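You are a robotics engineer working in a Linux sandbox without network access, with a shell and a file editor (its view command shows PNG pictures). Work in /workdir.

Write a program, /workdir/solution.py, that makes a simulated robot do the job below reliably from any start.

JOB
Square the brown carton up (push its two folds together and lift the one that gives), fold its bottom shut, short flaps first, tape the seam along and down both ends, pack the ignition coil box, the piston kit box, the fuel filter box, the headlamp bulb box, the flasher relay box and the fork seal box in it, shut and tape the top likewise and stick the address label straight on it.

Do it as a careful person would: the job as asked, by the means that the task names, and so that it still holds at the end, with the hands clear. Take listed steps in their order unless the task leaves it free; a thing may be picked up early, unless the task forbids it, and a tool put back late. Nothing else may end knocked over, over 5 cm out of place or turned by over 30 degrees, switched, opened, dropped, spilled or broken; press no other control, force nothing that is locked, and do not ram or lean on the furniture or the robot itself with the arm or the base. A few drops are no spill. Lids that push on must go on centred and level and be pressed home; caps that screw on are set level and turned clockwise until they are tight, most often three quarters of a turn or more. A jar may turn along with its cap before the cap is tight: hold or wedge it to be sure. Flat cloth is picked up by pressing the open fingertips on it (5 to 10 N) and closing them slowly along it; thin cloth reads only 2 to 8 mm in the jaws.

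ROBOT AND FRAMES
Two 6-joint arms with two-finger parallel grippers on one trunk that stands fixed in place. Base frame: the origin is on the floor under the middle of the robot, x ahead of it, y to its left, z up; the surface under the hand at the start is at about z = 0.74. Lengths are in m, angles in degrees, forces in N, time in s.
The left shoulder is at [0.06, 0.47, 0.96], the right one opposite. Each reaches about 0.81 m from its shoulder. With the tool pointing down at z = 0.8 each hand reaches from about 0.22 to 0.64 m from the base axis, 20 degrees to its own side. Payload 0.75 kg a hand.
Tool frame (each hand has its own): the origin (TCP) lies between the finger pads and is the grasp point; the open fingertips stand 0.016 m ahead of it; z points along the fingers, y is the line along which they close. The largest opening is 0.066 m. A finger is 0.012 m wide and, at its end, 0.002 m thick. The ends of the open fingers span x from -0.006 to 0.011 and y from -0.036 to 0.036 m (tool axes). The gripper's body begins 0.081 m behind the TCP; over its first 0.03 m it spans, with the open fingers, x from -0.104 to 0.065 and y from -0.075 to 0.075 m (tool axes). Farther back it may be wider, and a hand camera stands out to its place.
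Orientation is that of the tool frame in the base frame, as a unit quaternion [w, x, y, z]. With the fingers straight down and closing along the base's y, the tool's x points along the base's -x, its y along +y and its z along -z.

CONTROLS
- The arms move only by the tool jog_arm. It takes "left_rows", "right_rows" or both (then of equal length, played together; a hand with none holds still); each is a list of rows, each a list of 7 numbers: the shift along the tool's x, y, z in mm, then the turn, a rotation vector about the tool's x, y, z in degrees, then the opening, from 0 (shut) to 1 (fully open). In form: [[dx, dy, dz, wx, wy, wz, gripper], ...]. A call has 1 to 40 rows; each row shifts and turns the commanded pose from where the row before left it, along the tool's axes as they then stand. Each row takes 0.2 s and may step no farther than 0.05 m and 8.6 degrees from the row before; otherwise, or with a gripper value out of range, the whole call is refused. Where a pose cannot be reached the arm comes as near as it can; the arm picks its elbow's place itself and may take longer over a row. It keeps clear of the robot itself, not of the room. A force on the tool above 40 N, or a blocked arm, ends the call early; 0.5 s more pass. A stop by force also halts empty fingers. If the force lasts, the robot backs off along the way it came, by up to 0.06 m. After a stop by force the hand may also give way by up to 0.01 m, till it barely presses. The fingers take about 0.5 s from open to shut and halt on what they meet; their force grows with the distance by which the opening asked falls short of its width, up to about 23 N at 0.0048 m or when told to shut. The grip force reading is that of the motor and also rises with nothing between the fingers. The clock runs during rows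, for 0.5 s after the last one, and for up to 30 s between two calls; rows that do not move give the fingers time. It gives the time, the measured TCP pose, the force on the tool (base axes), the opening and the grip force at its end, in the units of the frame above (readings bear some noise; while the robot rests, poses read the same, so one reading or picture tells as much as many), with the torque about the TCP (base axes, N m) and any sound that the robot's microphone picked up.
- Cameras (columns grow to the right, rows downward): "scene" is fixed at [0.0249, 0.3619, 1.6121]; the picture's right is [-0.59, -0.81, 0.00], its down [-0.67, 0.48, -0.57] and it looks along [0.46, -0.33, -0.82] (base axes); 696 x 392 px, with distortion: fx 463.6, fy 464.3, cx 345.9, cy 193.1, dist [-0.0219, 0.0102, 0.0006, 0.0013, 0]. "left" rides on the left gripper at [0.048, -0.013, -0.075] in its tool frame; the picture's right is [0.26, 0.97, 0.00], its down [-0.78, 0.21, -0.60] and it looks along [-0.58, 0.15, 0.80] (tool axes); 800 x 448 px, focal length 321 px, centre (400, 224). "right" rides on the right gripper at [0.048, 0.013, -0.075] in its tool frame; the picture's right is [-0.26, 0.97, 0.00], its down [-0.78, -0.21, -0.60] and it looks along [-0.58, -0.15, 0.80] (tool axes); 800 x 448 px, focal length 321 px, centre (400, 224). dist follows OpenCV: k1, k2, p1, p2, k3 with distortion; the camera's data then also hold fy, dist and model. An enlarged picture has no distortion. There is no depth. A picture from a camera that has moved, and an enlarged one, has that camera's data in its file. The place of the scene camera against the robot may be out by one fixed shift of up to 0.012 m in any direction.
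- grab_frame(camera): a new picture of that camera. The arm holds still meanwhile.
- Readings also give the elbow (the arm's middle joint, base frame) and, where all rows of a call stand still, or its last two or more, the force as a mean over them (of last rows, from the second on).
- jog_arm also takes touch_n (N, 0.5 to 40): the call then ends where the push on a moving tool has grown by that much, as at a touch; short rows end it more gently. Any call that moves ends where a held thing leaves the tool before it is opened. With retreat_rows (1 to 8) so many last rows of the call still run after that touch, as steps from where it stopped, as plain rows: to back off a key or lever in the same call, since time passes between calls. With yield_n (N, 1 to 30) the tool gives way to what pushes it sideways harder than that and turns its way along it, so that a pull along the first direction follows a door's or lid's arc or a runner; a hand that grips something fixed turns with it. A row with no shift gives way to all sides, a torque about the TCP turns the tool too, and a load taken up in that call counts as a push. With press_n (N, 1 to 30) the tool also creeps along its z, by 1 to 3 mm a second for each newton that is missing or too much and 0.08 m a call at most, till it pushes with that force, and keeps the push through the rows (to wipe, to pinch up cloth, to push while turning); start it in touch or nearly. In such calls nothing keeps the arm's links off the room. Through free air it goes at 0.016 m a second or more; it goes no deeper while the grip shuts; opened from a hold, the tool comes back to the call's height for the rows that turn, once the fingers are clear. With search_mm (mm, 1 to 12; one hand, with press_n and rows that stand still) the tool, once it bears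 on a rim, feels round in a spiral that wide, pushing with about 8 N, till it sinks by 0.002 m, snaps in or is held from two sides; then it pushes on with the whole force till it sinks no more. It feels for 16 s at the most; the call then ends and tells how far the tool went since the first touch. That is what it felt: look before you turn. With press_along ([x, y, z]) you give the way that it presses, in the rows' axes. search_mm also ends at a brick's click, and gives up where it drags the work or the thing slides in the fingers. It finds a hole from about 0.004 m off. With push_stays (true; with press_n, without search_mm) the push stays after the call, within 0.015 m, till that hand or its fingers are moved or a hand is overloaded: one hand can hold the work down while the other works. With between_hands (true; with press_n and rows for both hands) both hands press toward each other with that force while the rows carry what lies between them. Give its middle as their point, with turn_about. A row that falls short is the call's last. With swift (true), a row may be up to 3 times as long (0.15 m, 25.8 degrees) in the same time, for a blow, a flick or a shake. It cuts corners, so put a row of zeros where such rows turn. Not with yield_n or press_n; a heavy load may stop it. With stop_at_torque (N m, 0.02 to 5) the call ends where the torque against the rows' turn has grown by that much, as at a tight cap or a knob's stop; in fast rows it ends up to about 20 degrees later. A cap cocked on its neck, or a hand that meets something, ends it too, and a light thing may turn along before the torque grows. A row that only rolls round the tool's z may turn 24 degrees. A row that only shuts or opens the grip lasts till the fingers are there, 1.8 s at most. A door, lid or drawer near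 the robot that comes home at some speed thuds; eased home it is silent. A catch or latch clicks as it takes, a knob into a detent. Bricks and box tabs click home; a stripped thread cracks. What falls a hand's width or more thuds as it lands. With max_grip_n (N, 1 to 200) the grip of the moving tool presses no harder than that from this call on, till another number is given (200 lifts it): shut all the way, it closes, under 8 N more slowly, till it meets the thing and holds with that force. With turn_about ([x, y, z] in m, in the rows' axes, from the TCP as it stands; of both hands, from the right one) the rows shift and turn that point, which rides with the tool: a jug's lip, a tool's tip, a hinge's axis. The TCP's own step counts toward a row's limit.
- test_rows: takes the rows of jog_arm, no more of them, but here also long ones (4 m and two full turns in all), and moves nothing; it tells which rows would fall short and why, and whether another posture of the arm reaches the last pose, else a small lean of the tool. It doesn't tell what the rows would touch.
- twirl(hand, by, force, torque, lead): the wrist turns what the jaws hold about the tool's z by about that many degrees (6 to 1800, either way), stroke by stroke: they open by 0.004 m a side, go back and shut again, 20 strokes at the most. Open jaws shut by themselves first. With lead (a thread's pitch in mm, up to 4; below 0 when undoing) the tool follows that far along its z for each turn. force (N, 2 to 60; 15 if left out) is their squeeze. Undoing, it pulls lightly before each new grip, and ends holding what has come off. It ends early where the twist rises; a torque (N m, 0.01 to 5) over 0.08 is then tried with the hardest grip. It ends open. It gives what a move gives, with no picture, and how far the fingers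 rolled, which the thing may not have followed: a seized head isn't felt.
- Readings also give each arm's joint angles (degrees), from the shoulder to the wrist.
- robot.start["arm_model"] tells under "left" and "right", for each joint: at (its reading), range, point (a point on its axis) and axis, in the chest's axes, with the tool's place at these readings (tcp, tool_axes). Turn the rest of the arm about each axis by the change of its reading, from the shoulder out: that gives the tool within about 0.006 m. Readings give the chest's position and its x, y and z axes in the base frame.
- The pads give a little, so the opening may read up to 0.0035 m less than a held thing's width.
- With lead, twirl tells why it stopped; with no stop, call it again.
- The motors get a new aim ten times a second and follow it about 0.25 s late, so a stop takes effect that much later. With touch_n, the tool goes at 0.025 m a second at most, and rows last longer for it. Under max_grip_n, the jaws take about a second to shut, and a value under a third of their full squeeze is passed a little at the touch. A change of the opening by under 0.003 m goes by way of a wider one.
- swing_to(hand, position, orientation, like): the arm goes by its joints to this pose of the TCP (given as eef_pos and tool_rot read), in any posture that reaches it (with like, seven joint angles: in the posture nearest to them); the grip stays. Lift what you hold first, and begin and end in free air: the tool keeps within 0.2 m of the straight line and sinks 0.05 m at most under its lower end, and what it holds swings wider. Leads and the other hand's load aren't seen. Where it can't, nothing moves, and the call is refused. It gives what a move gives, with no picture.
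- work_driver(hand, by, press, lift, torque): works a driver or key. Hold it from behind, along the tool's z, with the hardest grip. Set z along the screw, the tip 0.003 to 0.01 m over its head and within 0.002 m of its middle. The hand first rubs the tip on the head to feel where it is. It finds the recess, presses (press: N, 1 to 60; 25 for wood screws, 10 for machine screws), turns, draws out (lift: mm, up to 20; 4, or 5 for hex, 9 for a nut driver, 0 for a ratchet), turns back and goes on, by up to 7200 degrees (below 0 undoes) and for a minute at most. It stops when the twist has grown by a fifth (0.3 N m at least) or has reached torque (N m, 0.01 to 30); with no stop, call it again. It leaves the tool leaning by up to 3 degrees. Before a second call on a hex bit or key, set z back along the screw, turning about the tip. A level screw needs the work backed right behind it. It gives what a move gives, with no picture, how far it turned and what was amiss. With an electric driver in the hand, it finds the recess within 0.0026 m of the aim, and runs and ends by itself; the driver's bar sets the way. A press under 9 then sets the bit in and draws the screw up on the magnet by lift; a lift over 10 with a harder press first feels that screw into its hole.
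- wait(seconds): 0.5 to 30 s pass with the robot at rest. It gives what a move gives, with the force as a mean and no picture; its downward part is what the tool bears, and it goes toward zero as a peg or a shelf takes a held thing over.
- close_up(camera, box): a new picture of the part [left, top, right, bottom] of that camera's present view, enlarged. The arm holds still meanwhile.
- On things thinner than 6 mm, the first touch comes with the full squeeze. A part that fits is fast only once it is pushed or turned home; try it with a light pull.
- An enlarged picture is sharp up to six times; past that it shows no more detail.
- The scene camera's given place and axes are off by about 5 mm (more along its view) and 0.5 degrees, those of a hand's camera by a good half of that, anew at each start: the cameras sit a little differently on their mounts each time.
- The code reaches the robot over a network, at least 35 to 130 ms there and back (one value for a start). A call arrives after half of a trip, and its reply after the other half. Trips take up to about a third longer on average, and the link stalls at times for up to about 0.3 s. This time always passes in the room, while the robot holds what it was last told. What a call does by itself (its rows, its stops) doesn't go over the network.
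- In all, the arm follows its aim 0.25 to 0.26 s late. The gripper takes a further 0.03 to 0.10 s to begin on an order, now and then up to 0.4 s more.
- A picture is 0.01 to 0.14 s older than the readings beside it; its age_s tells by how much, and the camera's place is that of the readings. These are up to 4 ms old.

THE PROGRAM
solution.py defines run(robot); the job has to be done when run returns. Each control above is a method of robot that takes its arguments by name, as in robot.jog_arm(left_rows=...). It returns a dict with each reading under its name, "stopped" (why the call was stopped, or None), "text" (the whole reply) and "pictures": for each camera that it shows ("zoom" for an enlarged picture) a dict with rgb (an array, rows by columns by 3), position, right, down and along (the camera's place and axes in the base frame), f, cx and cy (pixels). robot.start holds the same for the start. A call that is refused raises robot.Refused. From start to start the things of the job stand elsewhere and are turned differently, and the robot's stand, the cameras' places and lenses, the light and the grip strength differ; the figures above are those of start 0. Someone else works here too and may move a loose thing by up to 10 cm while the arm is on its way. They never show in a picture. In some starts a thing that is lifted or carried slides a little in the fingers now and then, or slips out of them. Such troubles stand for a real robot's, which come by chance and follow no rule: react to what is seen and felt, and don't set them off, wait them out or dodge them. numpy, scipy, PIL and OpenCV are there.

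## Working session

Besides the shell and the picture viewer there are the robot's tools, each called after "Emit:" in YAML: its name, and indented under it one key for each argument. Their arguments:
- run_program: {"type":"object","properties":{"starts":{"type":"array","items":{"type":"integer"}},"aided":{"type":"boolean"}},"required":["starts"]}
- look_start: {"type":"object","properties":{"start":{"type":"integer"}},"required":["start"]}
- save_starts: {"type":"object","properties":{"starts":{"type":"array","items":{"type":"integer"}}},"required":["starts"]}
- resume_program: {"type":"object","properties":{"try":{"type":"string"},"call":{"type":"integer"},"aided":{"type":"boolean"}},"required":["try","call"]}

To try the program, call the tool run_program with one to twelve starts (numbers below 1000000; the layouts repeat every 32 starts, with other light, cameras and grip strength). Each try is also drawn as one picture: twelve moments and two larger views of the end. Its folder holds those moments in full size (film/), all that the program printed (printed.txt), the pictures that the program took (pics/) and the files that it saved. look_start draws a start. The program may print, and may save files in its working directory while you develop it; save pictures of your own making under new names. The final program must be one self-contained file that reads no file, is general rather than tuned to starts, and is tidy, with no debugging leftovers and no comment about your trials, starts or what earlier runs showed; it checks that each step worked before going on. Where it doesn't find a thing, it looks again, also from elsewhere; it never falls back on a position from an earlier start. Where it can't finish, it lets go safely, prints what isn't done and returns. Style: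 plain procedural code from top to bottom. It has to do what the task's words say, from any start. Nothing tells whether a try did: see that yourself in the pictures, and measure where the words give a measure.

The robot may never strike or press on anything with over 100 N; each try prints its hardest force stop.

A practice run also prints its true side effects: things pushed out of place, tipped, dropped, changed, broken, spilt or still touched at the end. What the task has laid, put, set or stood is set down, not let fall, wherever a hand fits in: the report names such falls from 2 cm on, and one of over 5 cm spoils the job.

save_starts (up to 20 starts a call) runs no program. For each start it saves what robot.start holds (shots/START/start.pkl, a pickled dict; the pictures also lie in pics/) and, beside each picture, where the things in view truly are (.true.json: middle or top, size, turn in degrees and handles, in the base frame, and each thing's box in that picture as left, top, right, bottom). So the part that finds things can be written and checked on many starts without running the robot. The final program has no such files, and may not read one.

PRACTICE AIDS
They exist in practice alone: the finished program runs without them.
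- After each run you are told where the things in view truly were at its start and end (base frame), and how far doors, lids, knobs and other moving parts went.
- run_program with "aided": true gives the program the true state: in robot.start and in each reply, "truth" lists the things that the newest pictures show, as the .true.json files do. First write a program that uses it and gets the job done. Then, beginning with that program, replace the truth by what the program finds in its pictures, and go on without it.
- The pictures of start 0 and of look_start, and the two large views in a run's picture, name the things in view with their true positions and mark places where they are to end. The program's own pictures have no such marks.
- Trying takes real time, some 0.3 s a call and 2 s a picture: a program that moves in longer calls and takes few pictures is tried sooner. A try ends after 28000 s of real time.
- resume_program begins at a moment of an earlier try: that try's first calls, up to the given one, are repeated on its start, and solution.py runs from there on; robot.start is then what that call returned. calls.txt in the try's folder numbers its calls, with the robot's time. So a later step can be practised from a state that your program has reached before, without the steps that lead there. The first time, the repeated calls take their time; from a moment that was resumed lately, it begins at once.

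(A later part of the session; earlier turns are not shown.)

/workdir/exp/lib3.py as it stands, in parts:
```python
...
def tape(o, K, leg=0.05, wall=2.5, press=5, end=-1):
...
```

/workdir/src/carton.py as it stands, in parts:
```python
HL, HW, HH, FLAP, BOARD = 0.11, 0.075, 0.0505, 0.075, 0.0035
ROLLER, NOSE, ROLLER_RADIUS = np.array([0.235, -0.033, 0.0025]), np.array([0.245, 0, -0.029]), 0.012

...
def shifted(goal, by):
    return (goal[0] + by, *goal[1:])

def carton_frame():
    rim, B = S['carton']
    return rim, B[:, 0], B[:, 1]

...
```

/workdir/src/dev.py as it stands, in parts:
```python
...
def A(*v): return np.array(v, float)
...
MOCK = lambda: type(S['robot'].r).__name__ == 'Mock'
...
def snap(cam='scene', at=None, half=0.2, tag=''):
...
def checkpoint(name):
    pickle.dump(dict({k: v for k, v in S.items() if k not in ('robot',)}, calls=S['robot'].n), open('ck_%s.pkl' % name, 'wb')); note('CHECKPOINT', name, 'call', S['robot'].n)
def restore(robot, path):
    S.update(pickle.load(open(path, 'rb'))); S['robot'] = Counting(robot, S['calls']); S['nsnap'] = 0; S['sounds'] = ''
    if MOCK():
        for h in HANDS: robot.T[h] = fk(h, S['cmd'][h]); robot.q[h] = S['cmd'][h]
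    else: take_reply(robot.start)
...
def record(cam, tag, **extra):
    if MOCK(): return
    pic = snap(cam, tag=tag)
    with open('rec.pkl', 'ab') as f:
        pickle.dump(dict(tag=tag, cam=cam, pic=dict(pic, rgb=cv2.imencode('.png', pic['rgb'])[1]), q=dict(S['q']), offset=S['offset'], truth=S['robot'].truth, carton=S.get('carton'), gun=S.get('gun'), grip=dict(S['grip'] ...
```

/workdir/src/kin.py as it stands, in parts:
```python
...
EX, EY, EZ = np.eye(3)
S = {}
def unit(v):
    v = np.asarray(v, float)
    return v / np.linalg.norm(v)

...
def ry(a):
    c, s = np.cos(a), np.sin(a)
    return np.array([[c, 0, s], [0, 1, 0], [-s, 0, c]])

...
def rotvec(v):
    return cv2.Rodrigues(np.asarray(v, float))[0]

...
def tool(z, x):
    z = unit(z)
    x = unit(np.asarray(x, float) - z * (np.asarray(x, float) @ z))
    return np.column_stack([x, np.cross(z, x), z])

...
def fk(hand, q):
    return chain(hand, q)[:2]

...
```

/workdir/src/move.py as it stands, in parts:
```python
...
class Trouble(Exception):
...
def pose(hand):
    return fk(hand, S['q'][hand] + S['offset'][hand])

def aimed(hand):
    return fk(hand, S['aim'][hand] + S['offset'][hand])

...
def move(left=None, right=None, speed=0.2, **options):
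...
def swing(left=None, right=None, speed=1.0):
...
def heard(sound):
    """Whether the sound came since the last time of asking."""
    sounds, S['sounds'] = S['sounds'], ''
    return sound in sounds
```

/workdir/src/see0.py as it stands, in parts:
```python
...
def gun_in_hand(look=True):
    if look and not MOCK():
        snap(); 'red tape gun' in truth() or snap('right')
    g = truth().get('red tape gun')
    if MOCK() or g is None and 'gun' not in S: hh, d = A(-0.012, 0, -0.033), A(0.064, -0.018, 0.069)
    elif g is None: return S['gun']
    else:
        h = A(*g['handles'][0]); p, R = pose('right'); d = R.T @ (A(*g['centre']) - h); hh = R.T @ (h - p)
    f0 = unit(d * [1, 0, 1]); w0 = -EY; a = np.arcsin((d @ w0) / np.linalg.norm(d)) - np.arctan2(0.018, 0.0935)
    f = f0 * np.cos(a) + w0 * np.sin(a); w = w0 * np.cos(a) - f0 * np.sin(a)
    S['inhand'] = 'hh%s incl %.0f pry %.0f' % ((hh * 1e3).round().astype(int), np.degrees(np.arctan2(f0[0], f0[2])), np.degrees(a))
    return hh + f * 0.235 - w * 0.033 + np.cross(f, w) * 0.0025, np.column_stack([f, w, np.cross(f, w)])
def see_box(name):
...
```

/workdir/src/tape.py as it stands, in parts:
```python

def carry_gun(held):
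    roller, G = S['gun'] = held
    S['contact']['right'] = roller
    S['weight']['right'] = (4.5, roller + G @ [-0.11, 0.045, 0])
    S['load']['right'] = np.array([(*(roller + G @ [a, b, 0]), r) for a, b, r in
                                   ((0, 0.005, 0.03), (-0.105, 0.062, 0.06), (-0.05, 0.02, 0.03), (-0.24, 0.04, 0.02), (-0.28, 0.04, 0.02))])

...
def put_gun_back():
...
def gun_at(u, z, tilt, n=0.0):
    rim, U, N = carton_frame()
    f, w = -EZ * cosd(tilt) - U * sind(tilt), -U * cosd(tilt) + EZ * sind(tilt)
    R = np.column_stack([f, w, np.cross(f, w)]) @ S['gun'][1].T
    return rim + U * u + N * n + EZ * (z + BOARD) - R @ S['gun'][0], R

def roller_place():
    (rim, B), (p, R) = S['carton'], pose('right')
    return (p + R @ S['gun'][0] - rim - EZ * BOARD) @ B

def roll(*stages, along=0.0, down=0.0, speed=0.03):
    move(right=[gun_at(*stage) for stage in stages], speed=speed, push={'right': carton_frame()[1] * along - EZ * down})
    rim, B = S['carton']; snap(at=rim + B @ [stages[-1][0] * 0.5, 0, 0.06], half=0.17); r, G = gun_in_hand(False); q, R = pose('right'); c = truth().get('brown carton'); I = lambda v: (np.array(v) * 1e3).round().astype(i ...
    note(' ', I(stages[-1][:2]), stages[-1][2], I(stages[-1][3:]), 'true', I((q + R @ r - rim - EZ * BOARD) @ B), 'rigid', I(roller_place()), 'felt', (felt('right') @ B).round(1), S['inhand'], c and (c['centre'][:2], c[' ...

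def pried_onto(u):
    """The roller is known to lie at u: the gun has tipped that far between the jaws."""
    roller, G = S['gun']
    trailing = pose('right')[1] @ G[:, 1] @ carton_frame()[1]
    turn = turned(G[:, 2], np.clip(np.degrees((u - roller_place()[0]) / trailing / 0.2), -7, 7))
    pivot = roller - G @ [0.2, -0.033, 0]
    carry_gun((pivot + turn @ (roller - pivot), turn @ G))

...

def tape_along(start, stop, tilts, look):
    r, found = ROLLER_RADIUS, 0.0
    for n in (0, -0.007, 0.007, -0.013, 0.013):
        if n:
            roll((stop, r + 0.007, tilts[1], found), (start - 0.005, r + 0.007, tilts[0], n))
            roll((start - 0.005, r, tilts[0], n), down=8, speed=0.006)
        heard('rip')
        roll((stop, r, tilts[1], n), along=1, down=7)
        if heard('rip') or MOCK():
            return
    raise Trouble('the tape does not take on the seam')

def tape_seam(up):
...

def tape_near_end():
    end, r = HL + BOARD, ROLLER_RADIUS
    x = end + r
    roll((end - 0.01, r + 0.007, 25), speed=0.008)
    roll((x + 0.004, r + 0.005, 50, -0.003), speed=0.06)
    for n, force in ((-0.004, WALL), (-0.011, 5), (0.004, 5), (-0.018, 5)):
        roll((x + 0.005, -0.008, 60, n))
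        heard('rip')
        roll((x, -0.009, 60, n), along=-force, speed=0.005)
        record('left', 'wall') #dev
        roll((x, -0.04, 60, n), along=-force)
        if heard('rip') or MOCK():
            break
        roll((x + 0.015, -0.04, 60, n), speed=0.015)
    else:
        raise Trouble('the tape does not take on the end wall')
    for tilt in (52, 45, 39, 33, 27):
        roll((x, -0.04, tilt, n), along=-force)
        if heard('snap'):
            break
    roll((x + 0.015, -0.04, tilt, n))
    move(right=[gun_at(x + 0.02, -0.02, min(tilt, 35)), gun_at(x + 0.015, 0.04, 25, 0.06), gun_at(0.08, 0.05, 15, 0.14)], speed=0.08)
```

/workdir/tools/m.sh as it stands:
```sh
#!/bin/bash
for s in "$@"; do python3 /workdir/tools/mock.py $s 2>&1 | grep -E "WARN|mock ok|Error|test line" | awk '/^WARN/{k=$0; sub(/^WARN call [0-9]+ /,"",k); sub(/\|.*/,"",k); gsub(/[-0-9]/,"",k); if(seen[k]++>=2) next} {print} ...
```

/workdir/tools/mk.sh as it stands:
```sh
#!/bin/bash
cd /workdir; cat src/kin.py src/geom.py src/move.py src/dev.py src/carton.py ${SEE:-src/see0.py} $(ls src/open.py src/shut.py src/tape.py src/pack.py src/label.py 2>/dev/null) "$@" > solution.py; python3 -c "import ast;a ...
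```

View /workdir/view/a.png

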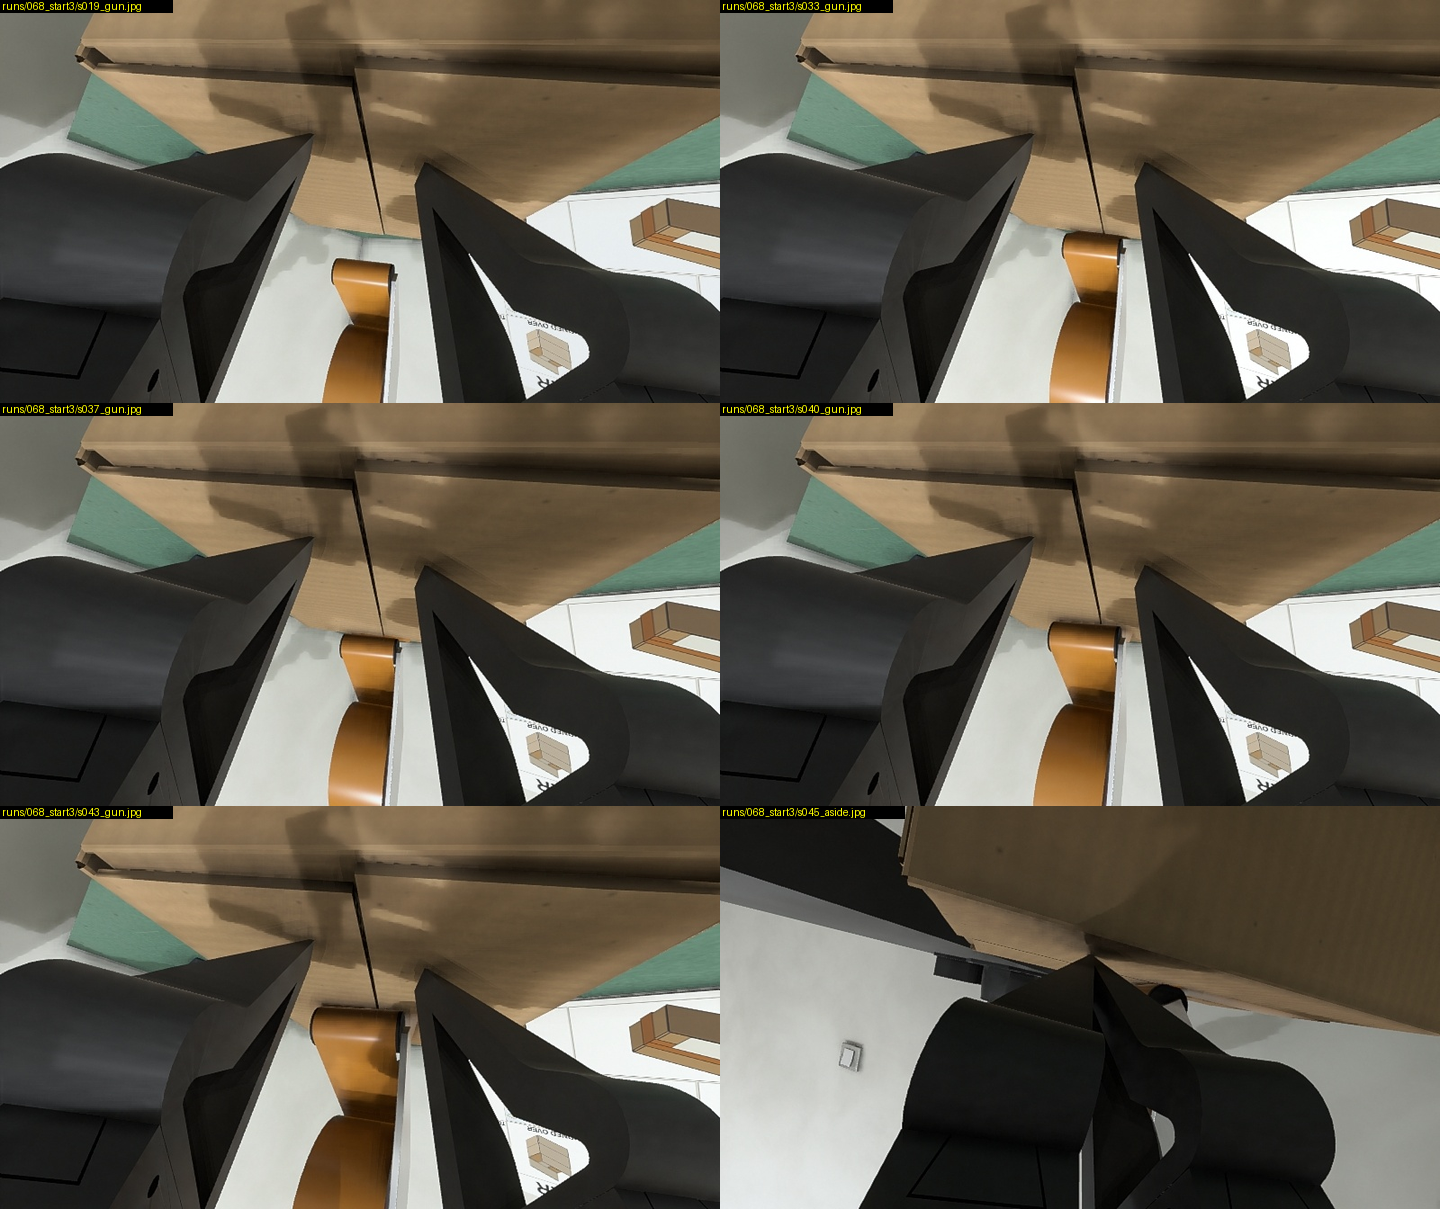

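```bash
cd /workdir; cat > /tmp/pj.py <<'E'
import sys; exec(open('src/kin.py').read()); exec(open('src/carton.py').read())
recs=[]; f=open('runs/068_start3/rec.pkl','rb')
while True:
    try: recs.append(pickle.load(f))
    except EOFError: break
CAM={'left':(np.array([47.9,-13.15,-74.4])/1e3,np.array([[0.2561,0.9666,0],[-0.7748,0.2056,-0.5978],[-0.5779,0.1527,0.8017]]))}
outs=[]
for r in recs[:5]:
    im=cv2.imdecode(r['pic']['rgb'],1)[:,:,::-1].copy()
    p,R=fk('left',r['q']['left']+r['offset']['left']); c=p+R@CAM['left'][0]; M=CAM['left'][1]@R.T
    def pj(x):
        d=M@(x-c); return 400+321.2*d[0]/d[2],224+321.2*d[1]/d[2]
    rim,B=r['carton']; top=rim+EZ*BOARD
    im=cv2.resize(im,None,fx=2,fy=2,interpolation=cv2.INTER_CUBIC)
    def line(a,b,col): cv2.line(im,tuple(int(2*v) for v in pj(a)),tuple(int(2*v) for v in pj(b)),col,1)
    line(top+B@[-.11,0,0],top+B@[.11,0,0],(0,0,255))
    for s in(-1,1): line(top+B@[-.11,s*.075,0],top+B@[.11,s*.075,0],(0,0,255)); line(top+B@[s*.11,.075,0],top+B@[s*.11,-.075,0],(0,0,255))
    p,R=fk('right',r['q']['right']+r['offset']['right']); ro=p+R@r['gun'][0]; ax=R@r['gun'][1][:,2]
    line(ro-ax*.025,ro+ax*.025,(0,255,0)); line(ro,ro+EZ*.01,(0,255,0)); print((ro-top)@B*1e3, ax@B, (c-top)@B*1e3)
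    outs.append(im[60:800,500:1100])
cv2.imwrite('view/a.png',np.hstack([outs[0],outs[3],outs[4]]))
E
python3 /tmp/pj.py
```

```text
[-99.12040177  -2.7060961   38.39378798] [ 9.38288809e-04  9.99991265e-01 -4.07305065e-03] [159.0547742  -16.54215207  44.85845152]
[-1.00840186e+02  8.56799526e-02  1.46372215e+01] [5.70629330e-03 9.99983513e-01 6.41116737e-04] [159.0547742  -16.54215207  44.85845152]
[-106.64854135    3.05401568    9.61246644] [0.00145242 0.99999785 0.00148304] [159.0547742  -16.54215207  44.85845152]
[-51.35551635   2.5504546    9.32181806] [-6.45994405e-04  9.99969095e-01  7.83527045e-03] [159.0547742  -16.54215207  44.85845152]
[-0.8719966   0.06953222  9.89643359] [ 1.51163634e-03  9.99998527e-01 -8.12589038e-04] [159.0547742  -16.54215207  44.85845152]
```

View /workdir/view/a.png

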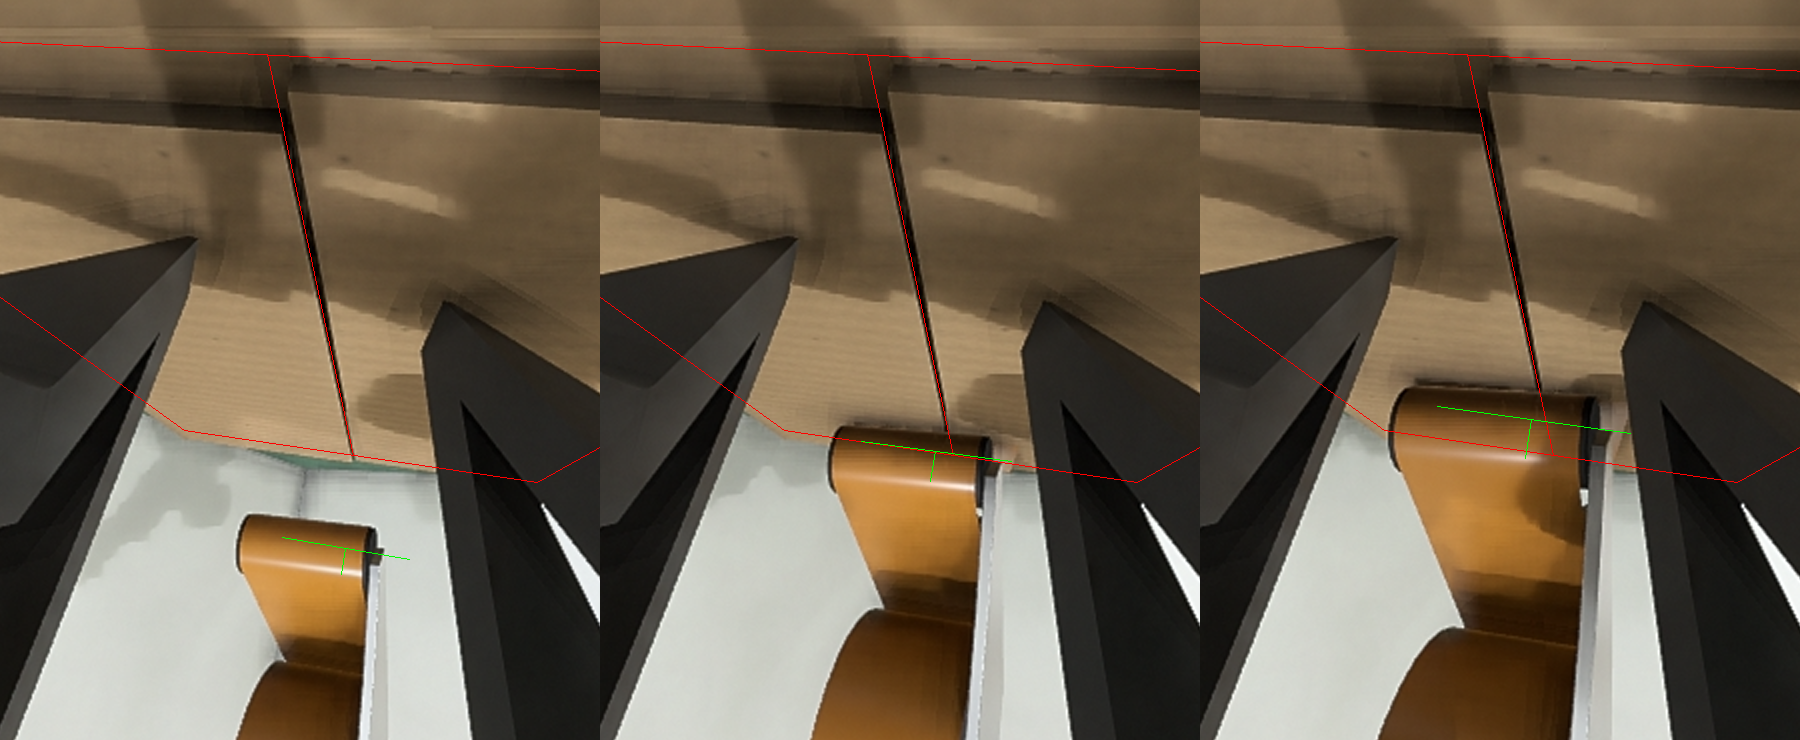

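```bash
cd /workdir; cat exp/e38.py exp/e39.py; for r in 064 065 066; do echo == $r; cut -c1-110 runs/${r}_start3/log.txt | awk '/SOUND/{s=s" "$4$5$6; next} {print $0, s; s=""}' | sed 's/rigid[^]]*]//' | head -70; done; python3 -c "
import json,glob
for f in glob.glob('shots/*/pics/*scene.true.json')[:6]:
    for t in json.load(open(f)) if isinstance(json.load(open(f)),list) else json.load(open(f)).get('things',[]):
        if 'gun' in t['name']: print(t)
"
```

```text
def go(u, z, tilt, along=0.0, down=0.0, speed=0.03, n=0.0, bank=0.0, look=False):
    rim, U, N = carton_frame(); B = S['carton'][1]
    f, w = -EZ * cosd(tilt) - U * sind(tilt), -U * cosd(tilt) + EZ * sind(tilt)
    R = turned(w, bank) @ np.column_stack([f, w, np.cross(f, w)]) @ S['gun'][1].T
    p = rim + B @ [u, n, z + BOARD]
    move(right=(p - R @ S['gun'][0], R), speed=speed, push={'right': U * along - EZ * down})
    snap(at=rim + B @ [u * 0.5, 0, 0.06], half=0.17); r, G = gun_in_hand(False); q, R = pose('right')
    note('  u%.0f n%.0f z%.0f t%d b%d' % (u * 1e3, n * 1e3, z * 1e3, tilt, bank), 'true', ((q + R @ r - rim - EZ * BOARD) @ B * 1e3).round().astype(int), 'bank %.1f' % np.degrees((R @ G)[:, 0] @ N), 'rigid', ((q + R @ S['gun'][0] - p) @ B * 1e3).round().astype(int), 'felt', (felt('right') @ B).round(1), S['inhand'])
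    if look: carry_gun((r, G))
def run(robot):
    restore(robot, '/workdir/runs/061_start3/ck_gun.pkl')
    see_carton(1)
    end, r, leg, wall, press = HL + BOARD, ROLLER_RADIUS, 0.05, 5.5, 7
    x = end + r
    swing(right=[gun_at(-end - 0.045, 0.01, -12), gun_at(0, 0, 0), gun_at(end, 0, 55)], speed=0.7)
    carry_gun(gun_in_hand())
    go(-x - 0.025, -0.04, -25, speed=0.1)
    go(-x - 0.004, -0.038, -25)
    go(-x, -0.028, -25, wall, speed=0.01)
    go(-x, 0.004, -25, wall)
    go(-x, 0.012, -25, 0, speed=0.01, look=True)
    go(-x + 0.002, 0.016, -22)
    go(-end + 0.010, 0.016, -15)
    go(-end + 0.012, r, -15, 0, press, speed=0.005, look=True)
    go(-end + 0.02, r, -12, 0, press)
    go(-0.06, r, 0, 1, press, look=True)
    checkpoint('half')
    swing_left = shifted(aimed('left'), EZ * 0.06); move(left=swing_left); swing(left=(A(0.4, 0.25, 0.98), tool(-EZ, -EX)))
    u = -0.06
    for n, bank in ((0.012, 0), (0, 3), (0, -3), (-0.012, 0), (0, 6)):
        note('TEST', n, bank)
        go(u, r + 0.006, 0, n=n, bank=bank); go(u, r, 0, 0, press, n=n, bank=bank, speed=0.008); u += 0.032
        go(u, r, 0, 1, press, n=n, bank=bank, look=True)
    go(u - 0.02, r + 0.05, 0, n=0.05); snap(at=carton_frame()[0], half=0.12, tag='end')
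def go(u, z, tilt, along=0.0, down=0.0, speed=0.03, n=0.0, bank=0.0, look=False):
    rim, U, N = carton_frame(); B = S['carton'][1]
    f, w = -EZ * cosd(tilt) - U * sind(tilt), -U * cosd(tilt) + EZ * sind(tilt)
    R = turned(w, bank) @ np.column_stack([f, w, np.cross(f, w)]) @ S['gun'][1].T
    p = rim + B @ [u, n, z + BOARD]
    move(right=(p - R @ S['gun'][0], R), speed=speed, push={'right': U * along - EZ * down})
    snap(at=rim + B @ [u * 0.5, 0, 0.06], half=0.17); r, G = gun_in_hand(False); q, R = pose('right')
    note('  u%.0f n%.0f z%.0f t%d b%d' % (u * 1e3, n * 1e3, z * 1e3, tilt, bank), 'true', ((q + R @ r - rim - EZ * BOARD) @ B * 1e3).round().astype(int), 'bank %.1f' % np.degrees((R @ G)[:, 0] @ N), 'rigid', ((q + R @ S['gun'][0] - p) @ B * 1e3).round().astype(int), 'felt', (felt('right') @ B).round(1), S['inhand'])
    if look: carry_gun((r, G))
def run(robot):
    restore(robot, '/workdir/runs/064_start3/ck_half.pkl')
    end, r, leg, wall, press = HL + BOARD, ROLLER_RADIUS, 0.05, 5.5, 7
    go(-0.06, r + 0.008, 0, look=True)
    for n, bank in ((0.008, 0), (-0.003, -2), (-0.003, 0), (-0.003, 2)):
        note('TEST', n, bank)
        go(-0.1, r + 0.008, 0, n=n, bank=bank, look=True); go(-0.1, r + 0.005, 0, n=n, bank=bank); go(-0.1, r, 0, 0, press + 2, n=n, bank=bank, speed=0.008)
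        go(-0.065, r, 0, 1, press + 2, n=n, bank=bank)
        go(-0.065, r + 0.008, 0, n=n, bank=bank, look=True)
    go(-0.05, r + 0.12, 0, n=0.1); snap(at=carton_frame()[0], half=0.12, tag='end')
    rim, B = S['carton']
== 064
621   u-150 n0 z-40 t-25 b0 true [-150    2  -42] bank 0.4  felt [0.2 0.7 0.2] hh[-12  -2 -39] 
622   u-130 n0 z-38 t-25 b0 true [-128    0  -46] bank 0.3  felt [-0.2  1.8  1.1] hh[-12  -1 - 
624   u-126 n0 z-28 t-25 b0 true [-124    2  -41] bank 0.9  felt [4.6 1.2 1.6] hh[-11   1 -39] 
626   u-126 n0 z4 t-25 b0 true [-125    0   -7] bank 0.7  felt [4.4 1.9 2.4] hh[-12   1 -39] i  rip
627   u-126 n0 z12 t-25 b0 true [-128    1    1] bank 0.8  felt [-1.  -0.1  0.2] hh[-11   0 -3 
628   u-124 n0 z16 t-22 b0 true [-121    1   10] bank 0.7  felt [-0.3  0.6  0.2] hh[-11   1 -3 
631   u-104 n0 z16 t-15 b0 true [-99   0  12] bank 0.2  felt [-0.2  1.3  0.6] hh[-12   0 -39]  
632   u-102 n0 z12 t-15 b0 true [-97   7  10] bank 1.4  felt [ 0.3  1.  -6. ] hh[-12   0 -38]  
633   u-94 n0 z12 t-12 b0 true [-92   9  11] bank 2.2  felt [ 0.1 -0.5 -5.7] hh[-13  -2 -38] i 
637   u-60 n0 z12 t0 b0 true [-45   8  10] bank 1.9  felt [ 0.6  2.3 -2.8] hh[-13  -2 -38] inc 
637 CHECKPOINT half call 378 
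641 TEST 0.012 0 
642   u-60 n12 z18 t0 b0 true [-49  12  22] bank 0.6  felt [-0.6  2.8 -1. ] hh[-14  -2 -38] in 
643   u-60 n12 z12 t0 b0 true [-50  14  15] bank 0.2  felt [-0.8  0.3 -8.4] hh[-13  -3 -38] incl  
645   u-28 n12 z12 t0 b0 true [-27  14  11] bank 0.1  felt [ 1.1  1.  -4.6] hh[-12  -2 -39] in 
645 TEST 0 3 
646   u-28 n0 z18 t0 b3 true [-24  13  22] bank 1.6  felt [-0.1  1.5 -0.4] hh[-16  -3 -36] inc 
648   u-28 n0 z12 t0 b3 true [-25  15  15] bank 1.3  felt [ 0.5  1.4 -6.5] hh[-15  -3 -37] inc 
650   u4 n0 z12 t0 b3 true [ 5 20 13] bank 2.6  felt [ 1.1 -0.2 -6.4] hh[-16  -3 -37] incl 55   snap
650 TEST 0 -3 
651   u4 n0 z18 t0 b-3 true [ 7 15 24] bank 7.9  felt [-0.1 -1.1 -3.3] hh[-19  -2 -34] incl 60 
652   u4 n0 z12 t0 b-3 true [ 6 17 13] bank 8.2  felt [-0.6  2.5 -4.1] hh[-20  -3 -35] incl 60 
654   u36 n0 z12 t0 b-3 true [33 17 12] bank 8.0  felt [ 1.2  1.2 -4.2] hh[-19  -2 -35] incl 5 
654 TEST -0.012 0 
656   u36 n-12 z18 t0 b0 true [34 14 25] bank 7.9  felt [ 0.3  1.8 -0. ] hh[-24  -1 -31] incl  
657   u36 n-12 z12 t0 b0 true [35 16 19] bank 8.2  felt [ 0.1 -0.6 -9.8] hh[-24  -2 -30] incl 68  
659   u68 n-12 z12 t0 b0 true [64 18 14] bank 9.0  felt [ 1.4 -1.1 -6.3] hh[-24  -2 -30] incl  
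659 TEST 0 6 
662   u68 n0 z18 t0 b6 true [73 15 23] bank -1.9  felt [-0.9  1.9 -1. ] hh[-27  -1 -28] incl 7 
663   u68 n0 z12 t0 b6 true [70 17 12] bank -1.2  felt [-1.1  2.5 -5.7] hh[-27  -1 -27] incl 73 p 
665   u100 n0 z12 t0 b6 true [99 18 11] bank -1.2  felt [ 0.7  2.2 -5.2] hh[-27  -1 -28] incl  
668   u80 n50 z62 t0 b0 true [80 53 56] bank 0.9  felt [-0.9  4.4  5.7] hh[-27  -2 -27] incl 7 
== 065
638   u-60 n0 z20 t0 b0 true [-60   1  14] bank 0.5  felt [-0.1  3.7  6.1] hh[-13  -1 -39] inc 
638 TEST 0.008 0 
640   u-100 n8 z20 t0 b0 true [-100    6   18] bank -0.5  felt [0.3 2.7 2. ] hh[-13  -2 -38] i 
640   u-100 n8 z17 t0 b0 true [-100    8   16] bank -0.0  felt [0.3 2.9 1.6] hh[-13  -2 -38] i 
642   u-100 n8 z12 t0 b0 true [-99  12  10] bank 0.8  felt [ 0.1  2.1 -6.9] hh[-13  -2 -38] in 
644   u-65 n8 z12 t0 b0 true [-61  13  11] bank 0.9  felt [ 0.8  1.3 -6.1] hh[-13  -2 -39] inc 
645   u-65 n8 z20 t0 b0 true [-62  11  19] bank 0.9  felt [-0.1  1.5  2.5] hh[-13  -2 -38] inc 
645 TEST -0.003 -2 
647   u-100 n-3 z20 t0 b-2 true [-99  -4  18] bank 1.8  felt [0.1 1.8 1.7] hh[-13  -2 -39] inc 
647   u-100 n-3 z17 t0 b-2 true [-102   -8   15] bank 1.3  felt [0.5 3.4 1.7] hh[-12  -1 -38]  
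649   u-100 n-3 z12 t0 b-2 true [-100   -3   10] bank 2.5  felt [ 0.3  2.5 -7. ] hh[-13  -2 -3  rip
651   u-65 n-3 z12 t0 b-2 true [-62   2  10] bank 3.1  felt [ 0.5 -0.3 -7.3] hh[-13  -2 -38] i  rip
652   u-65 n-3 z20 t0 b-2 true [-62  -3  20] bank 2.3  felt [-0.2  1.3  2. ] hh[-14  -2 -39] i 
652 TEST -0.003 0 
653   u-100 n-3 z20 t0 b0 true [-100   -4   14] bank -0.0  felt [0.1 3.2 4.2] hh[-13  -2 -39]  
654   u-100 n-3 z17 t0 b0 true [-99  -3  14] bank 0.3  felt [0.2 4.1 3.4] hh[-13  -2 -39] incl 
656   u-100 n-3 z12 t0 b0 true [-101   -3   10] bank -0.0  felt [ 0.2  2.  -7.3] hh[-13  -2 -3  rip
657   u-65 n-3 z12 t0 b0 true [-64   2  10] bank 0.9  felt [ 1.2  0.4 -7.1] hh[-13  -2 -38] in  rip
658   u-65 n-3 z20 t0 b0 true [-65  -2  18] bank 0.5  felt [0.  2.4 2.8] hh[-13  -1 -38] incl  
658 TEST -0.003 2 
660   u-100 n-3 z20 t0 b2 true [-101   -3   18] bank -1.8  felt [0.4 2.1 2. ] hh[-14  -3 -39]  
661   u-100 n-3 z17 t0 b2 true [-100   -4   11] bank -2.2  felt [0.8 6.2 6. ] hh[-13  -2 -38]  
663   u-100 n-3 z12 t0 b2 true [-101   -1   11] bank -1.7  felt [ 0.2  0.3 -8.8] hh[-14  -2 -3  rip
664   u-65 n-3 z12 t0 b2 true [-62   2  11] bank -1.3  felt [ 0.9 -1.8 -9.7] hh[-14  -2 -39] i  rip
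666   u-65 n-3 z20 t0 b2 true [-64  -2  19] bank -1.7  felt [0.  1.7 1.7] hh[-14  -2 -38] incl 51 
671   u-50 n100 z132 t0 b0 true [-53  97 129] bank -0.9  felt [0.5 4.4 4.1] hh[-14  -3 -39] in  snap
== 066
494 slide off by [10. 21.  0.] -3.0 
498 stopped left hand out of reach, approached as far as the arm can: row 14 (row 14: the arm would meet the r 
498 resync refused left 
499 stopped left hand out of reach, approached as far as the arm can: row 1 (row 1: the arm would meet the rob 
499 resync refused left 
```

```bash
cd /workdir; python3 - <<'E'
p='src/tape.py'; s=open(p).read()
a=s.index('def pried_onto'); b=s.index('def tape_along')
s=s[:a]+'''def press_on_wall(u, z, tilt, n):
    """The gun tips between the jaws as the wall pushes back: it has tipped so far that the roller lies at u."""
    roll((u, z, tilt, n), along=-np.sign(u) * WALL_PRESS, speed=0.007)
    roller, G = S['gun']
    arm = G @ [0.2, -0.033, 0]
    rate = pose('right')[1] @ np.cross(G[:, 2], arm) @ carton_frame()[1]
    turn = rotvec(G[:, 2] * np.clip((u - roller_place()[0]) / rate, -0.18, 0.18))
    carry_gun((roller - arm + turn @ arm, turn @ G))

def tape_far_end():
    end, r = HL + BOARD, ROLLER_RADIUS
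    x = end + r
    for n in (0, -0.012, 0.012, 0):
        roll((-x - 0.02, 0.01, -20, n), (-x - 0.02, -0.03, -25, n), speed=0.08)
        roll((-x - 0.004, -0.029, -25, n))
        heard('rip')
        press_on_wall(-x, -0.028, -25, n)
        roll((-x, -TAPE_LEG, -22, n), along=WALL_PRESS, speed=0.015)
        roll((-x, 0.0, -22, n), along=WALL_PRESS)
        roll((-x, 0.0, -22, n), speed=0.003)
        if heard('rip') or MOCK():
            roll((-x - 0.003, r + 0.008, -18, n), (-end + 0.012, r + 0.008, 0, 0))
            return
    raise Trouble('the tape does not take on the end wall')

'''+s[b:]
s=s.replace("(0, -0.007, 0.007, -0.013, 0.013)","(0, -0.012, 0.012, -0.022, 0.022)")
a=s.index('def tape_near_end')
s=s[:a]+'''def tape_near_end():
    end, r = HL + BOARD, ROLLER_RADIUS
    x = end + r
    roll((end - 0.01, r + 0.007, 25), speed=0.008)
    roll((x + 0.004, r + 0.005, 50), speed=0.06)
    for n in (0, -0.012, 0.012, 0):
        roll((x + 0.005, -0.006, 60 if n == 0 else 53, n))
        heard('rip')
        press_on_wall(x, -0.007, 60 if n == 0 else 53, n)
        roll((x, -0.014, 53, n), along=-WALL_PRESS, speed=0.015)
        record('left', 'wall') #dev
        roll((x, -TAPE_LEG, 53, n), along=-WALL_PRESS)
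        if heard('rip') or MOCK():
            break
        roll((x + 0.01, -TAPE_LEG, 53, n), speed=0.008)
    else:
        raise Trouble('the tape does not take on the end wall')
    for tilt in (46, 40, 34, 28):
        roll((x, -TAPE_LEG, tilt, n), along=-WALL_PRESS * 0.8)
        if heard('snap'):
            break
    roll((x + 0.015, -TAPE_LEG, tilt, n))
    move(right=[gun_at(x + 0.02, -0.02, min(tilt, 35)), gun_at(x + 0.015, 0.04, 25, 0.06), gun_at(0.08, 0.05, 15, 0.14)], speed=0.08)
'''
s=s.replace("\ndef carry_gun","\nWALL_PRESS, TAPE_LEG = 6.0, 0.038\n\ndef carry_gun",1)
open(p,'w').write(s)
p='src/carton.py'; s=open(p).read()
s=s.replace("[0.235, -0.033, 0.0025]","[0.235, -0.033, 0]"); open(p,'w').write(s)
p='src/see0.py'; s=open(p).read()
s=s.replace("f0 = unit(d * [1, 0, 1]);","f0 = ry(np.radians(3.3)) @ unit(d * [1, 0, 1]);").replace(" + np.cross(f, w) * 0.0025","")
open(p,'w').write(s)
E
cat > exp/e41.py <<'E'
def run(robot):
    restore(robot, '/workdir/runs/068_start3/ck_gun.pkl')
    tape_seam(1)
    move(left=shifted(aimed('left'), EZ * 0.04)); put_gun_back(); checkpoint('taped')
    swing(left=(A(0.35, 0.25, 1.05), tool(-EZ, -EX), 1))
    rim, B = S['carton']; snap(at=rim + B @ [0.05, 0, -0.02], half=0.12, tag='near')
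    swing(right=(rim + B @ [-0.16, 0.05, 0], tool(-EZ - B[:, 1] * 0.3, -B[:, 0]), 1)); snap('right', tag='far')
E
tools/mk.sh exp/e41.py && tools/m.sh 3 | grep -v 'q5\|test line'
```

```text
WARN call 14 {'left jump': -3} | tape_seam move(left=[shifted(across, EZ * 0.02), shifted(aside, EZ * 0.02), shif
mock ok, t=101
```

Emit:
resume_program:
  try: "068_start3"
  call: 364
  aided: true

```text
start 3: the program ran to its end; ended at 733 s after 76 calls; force stops 0; side effects: none; picture: runs/069_start3/film.png
truly, at the start (base frame, m): brown carton middle [0.426, 0.034, 0.742], turned -91.0 degrees; ignition coil box middle [0.537, 0.35, 0.764], turned -94.0 degrees; brown carton inside top [0.382, 0.035, 0.818], turned -91.0 degrees; piston kit box middle [0.353, 0.382, 0.765], turned -92.0 degrees; fuel filter box middle [0.444, 0.37, 0.762], turned -99.0 degrees; headlamp bulb box middle [0.433, 0.26, 0.763], turned -93.0 degrees; flasher relay box middle [0.526, 0.241, 0.763], turned -100.0 degrees; fork seal box middle [0.342, 0.276, 0.756], turned -98.0 degrees; address label middle [0.415, -0.481, 0.815], turned -84.0 degrees; brown carton back bottom flap middle [0.334, -0.113, 0.751], turned to 0.0 degrees (shut 90.0, open 0.0); brown carton right bottom flap middle [0.337, -0.149, 0.744], turned to -0.0 degrees (shut 90.0, open 0.0); brown carton front bottom flap middle [0.338, 0.036, 0.742], turned to 0.0 degrees (shut 90.0, open 0.0); brown carton left bottom flap middle [0.342, 0.071, 0.748], turned to 0.0 degrees (shut 90.0, open 0.0); brown carton back wall middle [0.423, -0.116, 0.751], turned to 178.0 degrees (shut 90.0, open 0.0); order tray middle [0.438, 0.315, 0.746], turned -96.0 degrees; new pad pin middle [0.537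, 0.508, 0.766], turned 35.0 degrees
truly, at the end (base frame, m): brown carton middle [0.424, 0.013, 0.792], turned -34.0 degrees; ignition coil box middle [0.369, -0.068, 0.763], turned -126.0 degrees; address label middle [0.415, -0.481, 0.815], turned -84.0 degrees; brown carton right wall middle [0.476, -0.115, 0.792], turned to 87.4 degrees (shut 90.0, open 0.0); brown carton right top flap middle [0.444, -0.095, 0.839], turned to 90.0 degrees (shut 90.0, open 0.0); brown carton back top flap middle [0.365, -0.086, 0.843], turned to 90.1 degrees (shut 90.0, open 0.0); brown carton back wall middle [0.343, -0.117, 0.792], turned to 92.6 degrees (shut 90.0, open 0.0); red tape gun middle [0.423, -0.335, 0.769], turned -2.0 degrees; brown carton front top flap middle [0.403, -0.018, 0.843], turned to 90.3 degrees (shut 90.0, open 0.0); brown carton front bottom flap middle [0.403, -0.018, 0.742], turned to 90.0 degrees (shut 90.0, open 0.0); brown carton left top flap middle [0.324, -0.009, 0.839], turned to 90.0 degrees (shut 90.0, open 0.0); brown carton left wall middle [0.291, 0.011, 0.792], turned to 87.4 degrees (shut 90.0, open 0.0); label feeder middle [0.441, -0.478, 0.777], turned -84.0 degrees; order tray middle [0.438, 0.315, 0.746], turned -96.0 degrees; carton leaflet middle [0.774, 0.015, 0.873], turned -85.0 degrees; new pad pin middle [0.537, 0.508, 0.766], turned 35.0 degrees
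truly, parts that move: brown carton back bottom flap turns from 90 (shut) to 0 (open) degrees: 0 at the start, 0 to 0 on the way, 0 at the end; brown carton right bottom flap turns from 90 (shut) to 0 (open) degrees: -0 at the start, -0 to -0 on the way, -0 at the end; brown carton front bottom flap turns from 90 (shut) to 0 (open) degrees: 0 at the start, 0 to 90 on the way, 90 at the end; brown carton left bottom flap turns from 90 (shut) to 0 (open) degrees: 0 at the start, 0 to 89.8 on the way, 89.7 at the end; brown carton back wall turns from 90 (shut) to 0 (open) degrees: 178 at the start, 92.5 to 178 on the way, 92.6 at the end; brown carton right top flap turns from 90 (shut) to 0 (open) degrees: -0 at the start, -0 to 130.1 on the way, 90 at the end; brown carton left top flap turns from 90 (shut) to 0 (open) degrees: 0 at the start, 0 to 128.5 on the way, 90 at the end; brown carton right wall turns from 90 (shut) to 0 (open) degrees: 87.4 at the start, 87.4 to 87.4 on the way, 87.4 at the end
```

```bash
cd /workdir; cat > tools/lg.sh <<'E'
#!/bin/bash
awk '/SOUND/{s=s" "$4$5$6; next} {print $0, s; s=""}' /workdir/runs/$1/log.txt | grep -v "${2:-@@@}" | cut -c1-${3:-170}
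E
chmod +x tools/lg.sh; tools/lg.sh 069_start3
```

```text
646   [-144   40] -10 [] true [-144    1   40] rigid [-145    0   39] felt [ 0.5  0.7 -0.5] hh[-14  -2 -37] incl 48 pry -1 ([0.424, 0.013], -34.0) 
648   [-146  -30] -25 [0] true [-143    2  -35] rigid [-142    3  -33] felt [0.5 1.1 0. ] hh[-13  -1 -37] incl 48 pry -0 ([0.424, 0.013], -34.0) 
650   [-130  -29] -25 [0] true [-127   -2  -34] rigid [-128    0  -34] felt [0.7 2.3 0.5] hh[-12  -2 -37] incl 48 pry -1 ([0.424, 0.013], -34.0) 
651   [-126  -28] -25 [0] true [-124   -6  -41] rigid [-109   -4  -29] felt [4.5 2.6 1.6] hh[-11   2 -37] incl 47 pry 5 ([0.424, 0.013], -34.0)  rip
652   [-126  -38] -22 [0] true [-124   -3  -40] rigid [-125    0  -39] felt [6.6 1.6 1.3] hh[-12   3 -36] incl 47 pry 5 ([0.424, 0.013], -34.0) 
654   [-126    0] -22 [0] true [-122   -2   -1] rigid [-123   -1    0] felt [6.4 0.9 0.3] hh[-12   3 -37] incl 48 pry 5 ([0.424, 0.013], -34.0)  rip
655   [-126    0] -22 [0] true [-117    0    5] rigid [-121   -1    4] felt [-0.4 -0.5 -1.1] hh[-12   1 -36] incl 48 pry 4 ([0.424, 0.013], -34.0)  rip
660   [-102   20] 0 [0] true [-90   2  15] rigid [-100   -1   15] felt [0.5 4.3 3. ] hh[-12   1 -36] incl 48 pry 2 ([0.424, 0.013], -34.0) 
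661   [-102   16] 0 [] true [-103   -2   11] rigid [-103    1   11] felt [0.5 2.7 3.3] hh[-12   1 -37] incl 48 pry 2 ([0.424, 0.013], -34.0) 
662   [-102   12] 0 [] true [-103    0   11] rigid [-104   -1   10] felt [ 0.6  2.4 -4.7] hh[-12   1 -37] incl 49 pry 2 ([0.424, 0.013], -34.0) 
665   [-55  12] 0 [0] true [-54   3  11] rigid [-54   3  11] felt [ 0.8  0.2 -5.6] hh[-12   1 -37] incl 49 pry 2 ([0.424, 0.013], -34.0)  rip
668   [-5 12] 3 [0] true [-1  2 11] rigid [-3  2 10] felt [ 1.2 -1.  -6.5] hh[-12   1 -38] incl 48 pry 2 ([0.424, 0.013], -34.0)  rip,rip
672 CHECKPOINT aside1 call 403 
676   [50 12] 12 [0] true [54  5 10] rigid [54  2 10] felt [ 0.8  0.5 -5. ] hh[-13   1 -37] incl 49 pry 2 ([0.424, 0.013], -34.0)  rip,rip,rip
680   [104  12] 25 [0] true [107   5  10] rigid [108   1   9] felt [ 0.5  1.6 -5.4] hh[-13   1 -38] incl 50 pry 2 ([0.424, 0.013], -34.0)  rip,rip
681   [104  19] 25 [] true [108   4  13] rigid [105   2  13] felt [-0.   1.7  2. ] hh[-12   0 -39] incl 49 pry 1 ([0.424, 0.013], -34.0) 
684   [130  17] 50 [] true [137   4  14] rigid [128   0  20] felt [-0.5  1.2 -0.3] hh[-12  -2 -39] incl 49 pry -1 ([0.424, 0.013], -34.0) 
686   [130  -6] 60 [0] true [141   3 -12] rigid [131   0  -3] felt [-0.7  0.9 -0.1] hh[-12  -3 -39] incl 49 pry -2 ([0.424, 0.013], -34.0) 
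688   [126  -7] 60 [0] true [129  11 -22] rigid [109   0  -1] felt [-3.9  1.1  0. ] hh[-12  -4 -39] incl 51 pry -6 ([0.424, 0.013], -34.0) 
690   [126 -14] 53 [0] true [131  25 -18] rigid [123  -1 -13] felt [-6.6  3.5  0.8] hh[-13  -4 -38] incl 55 pry -8 ([0.424, 0.013], -34.0)  rip
691   [126 -38] 53 [0] true [135  44 -38] rigid [119  -2 -32] felt [-6.2  2.8 -0.2] hh[-16  -2 -36] incl 61 pry -8 ([0.424, 0.013], -34.0) 
693   [126 -38] 46 [0] true [136  43 -39] rigid [120  -2 -35] felt [-5.1  3.4 -0. ] hh[-16  -2 -36] incl 61 pry -9 ([0.424, 0.013], -34.0)  snap
694   [140 -38] 46 [0] true [142  45 -30] rigid [139   0 -35] felt [-0.6  1.7 -0.2] hh[-15  -1 -37] incl 60 pry -4 ([0.424, 0.013], -34.0) 
700 SLOW route right 54 0.2 
719 stopped stopped in row 8 (right hand): the force on the tool changed by as much as was asked; the commanded pose now lies on the row's line, as far along as t 
724 gun back l e[1 -1 7] F[1 -2 -2] w0 r e[-1 1 0] F[0 -1 0] w43 ([0.424, 0.013, 0.792], -34.0, 90) ft90 lt90 bt90 rt90 fb90 rw87 
724    red tape gun {'centre': [0.423, -0.335, 0.769], 'yaw': -2.0, 'tilt': 0, 'foot_top_z': [0.74, 0.798], 'handles': [[0.329, -0.348, 0.769]]} 
724 CHECKPOINT taped call 436 
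```

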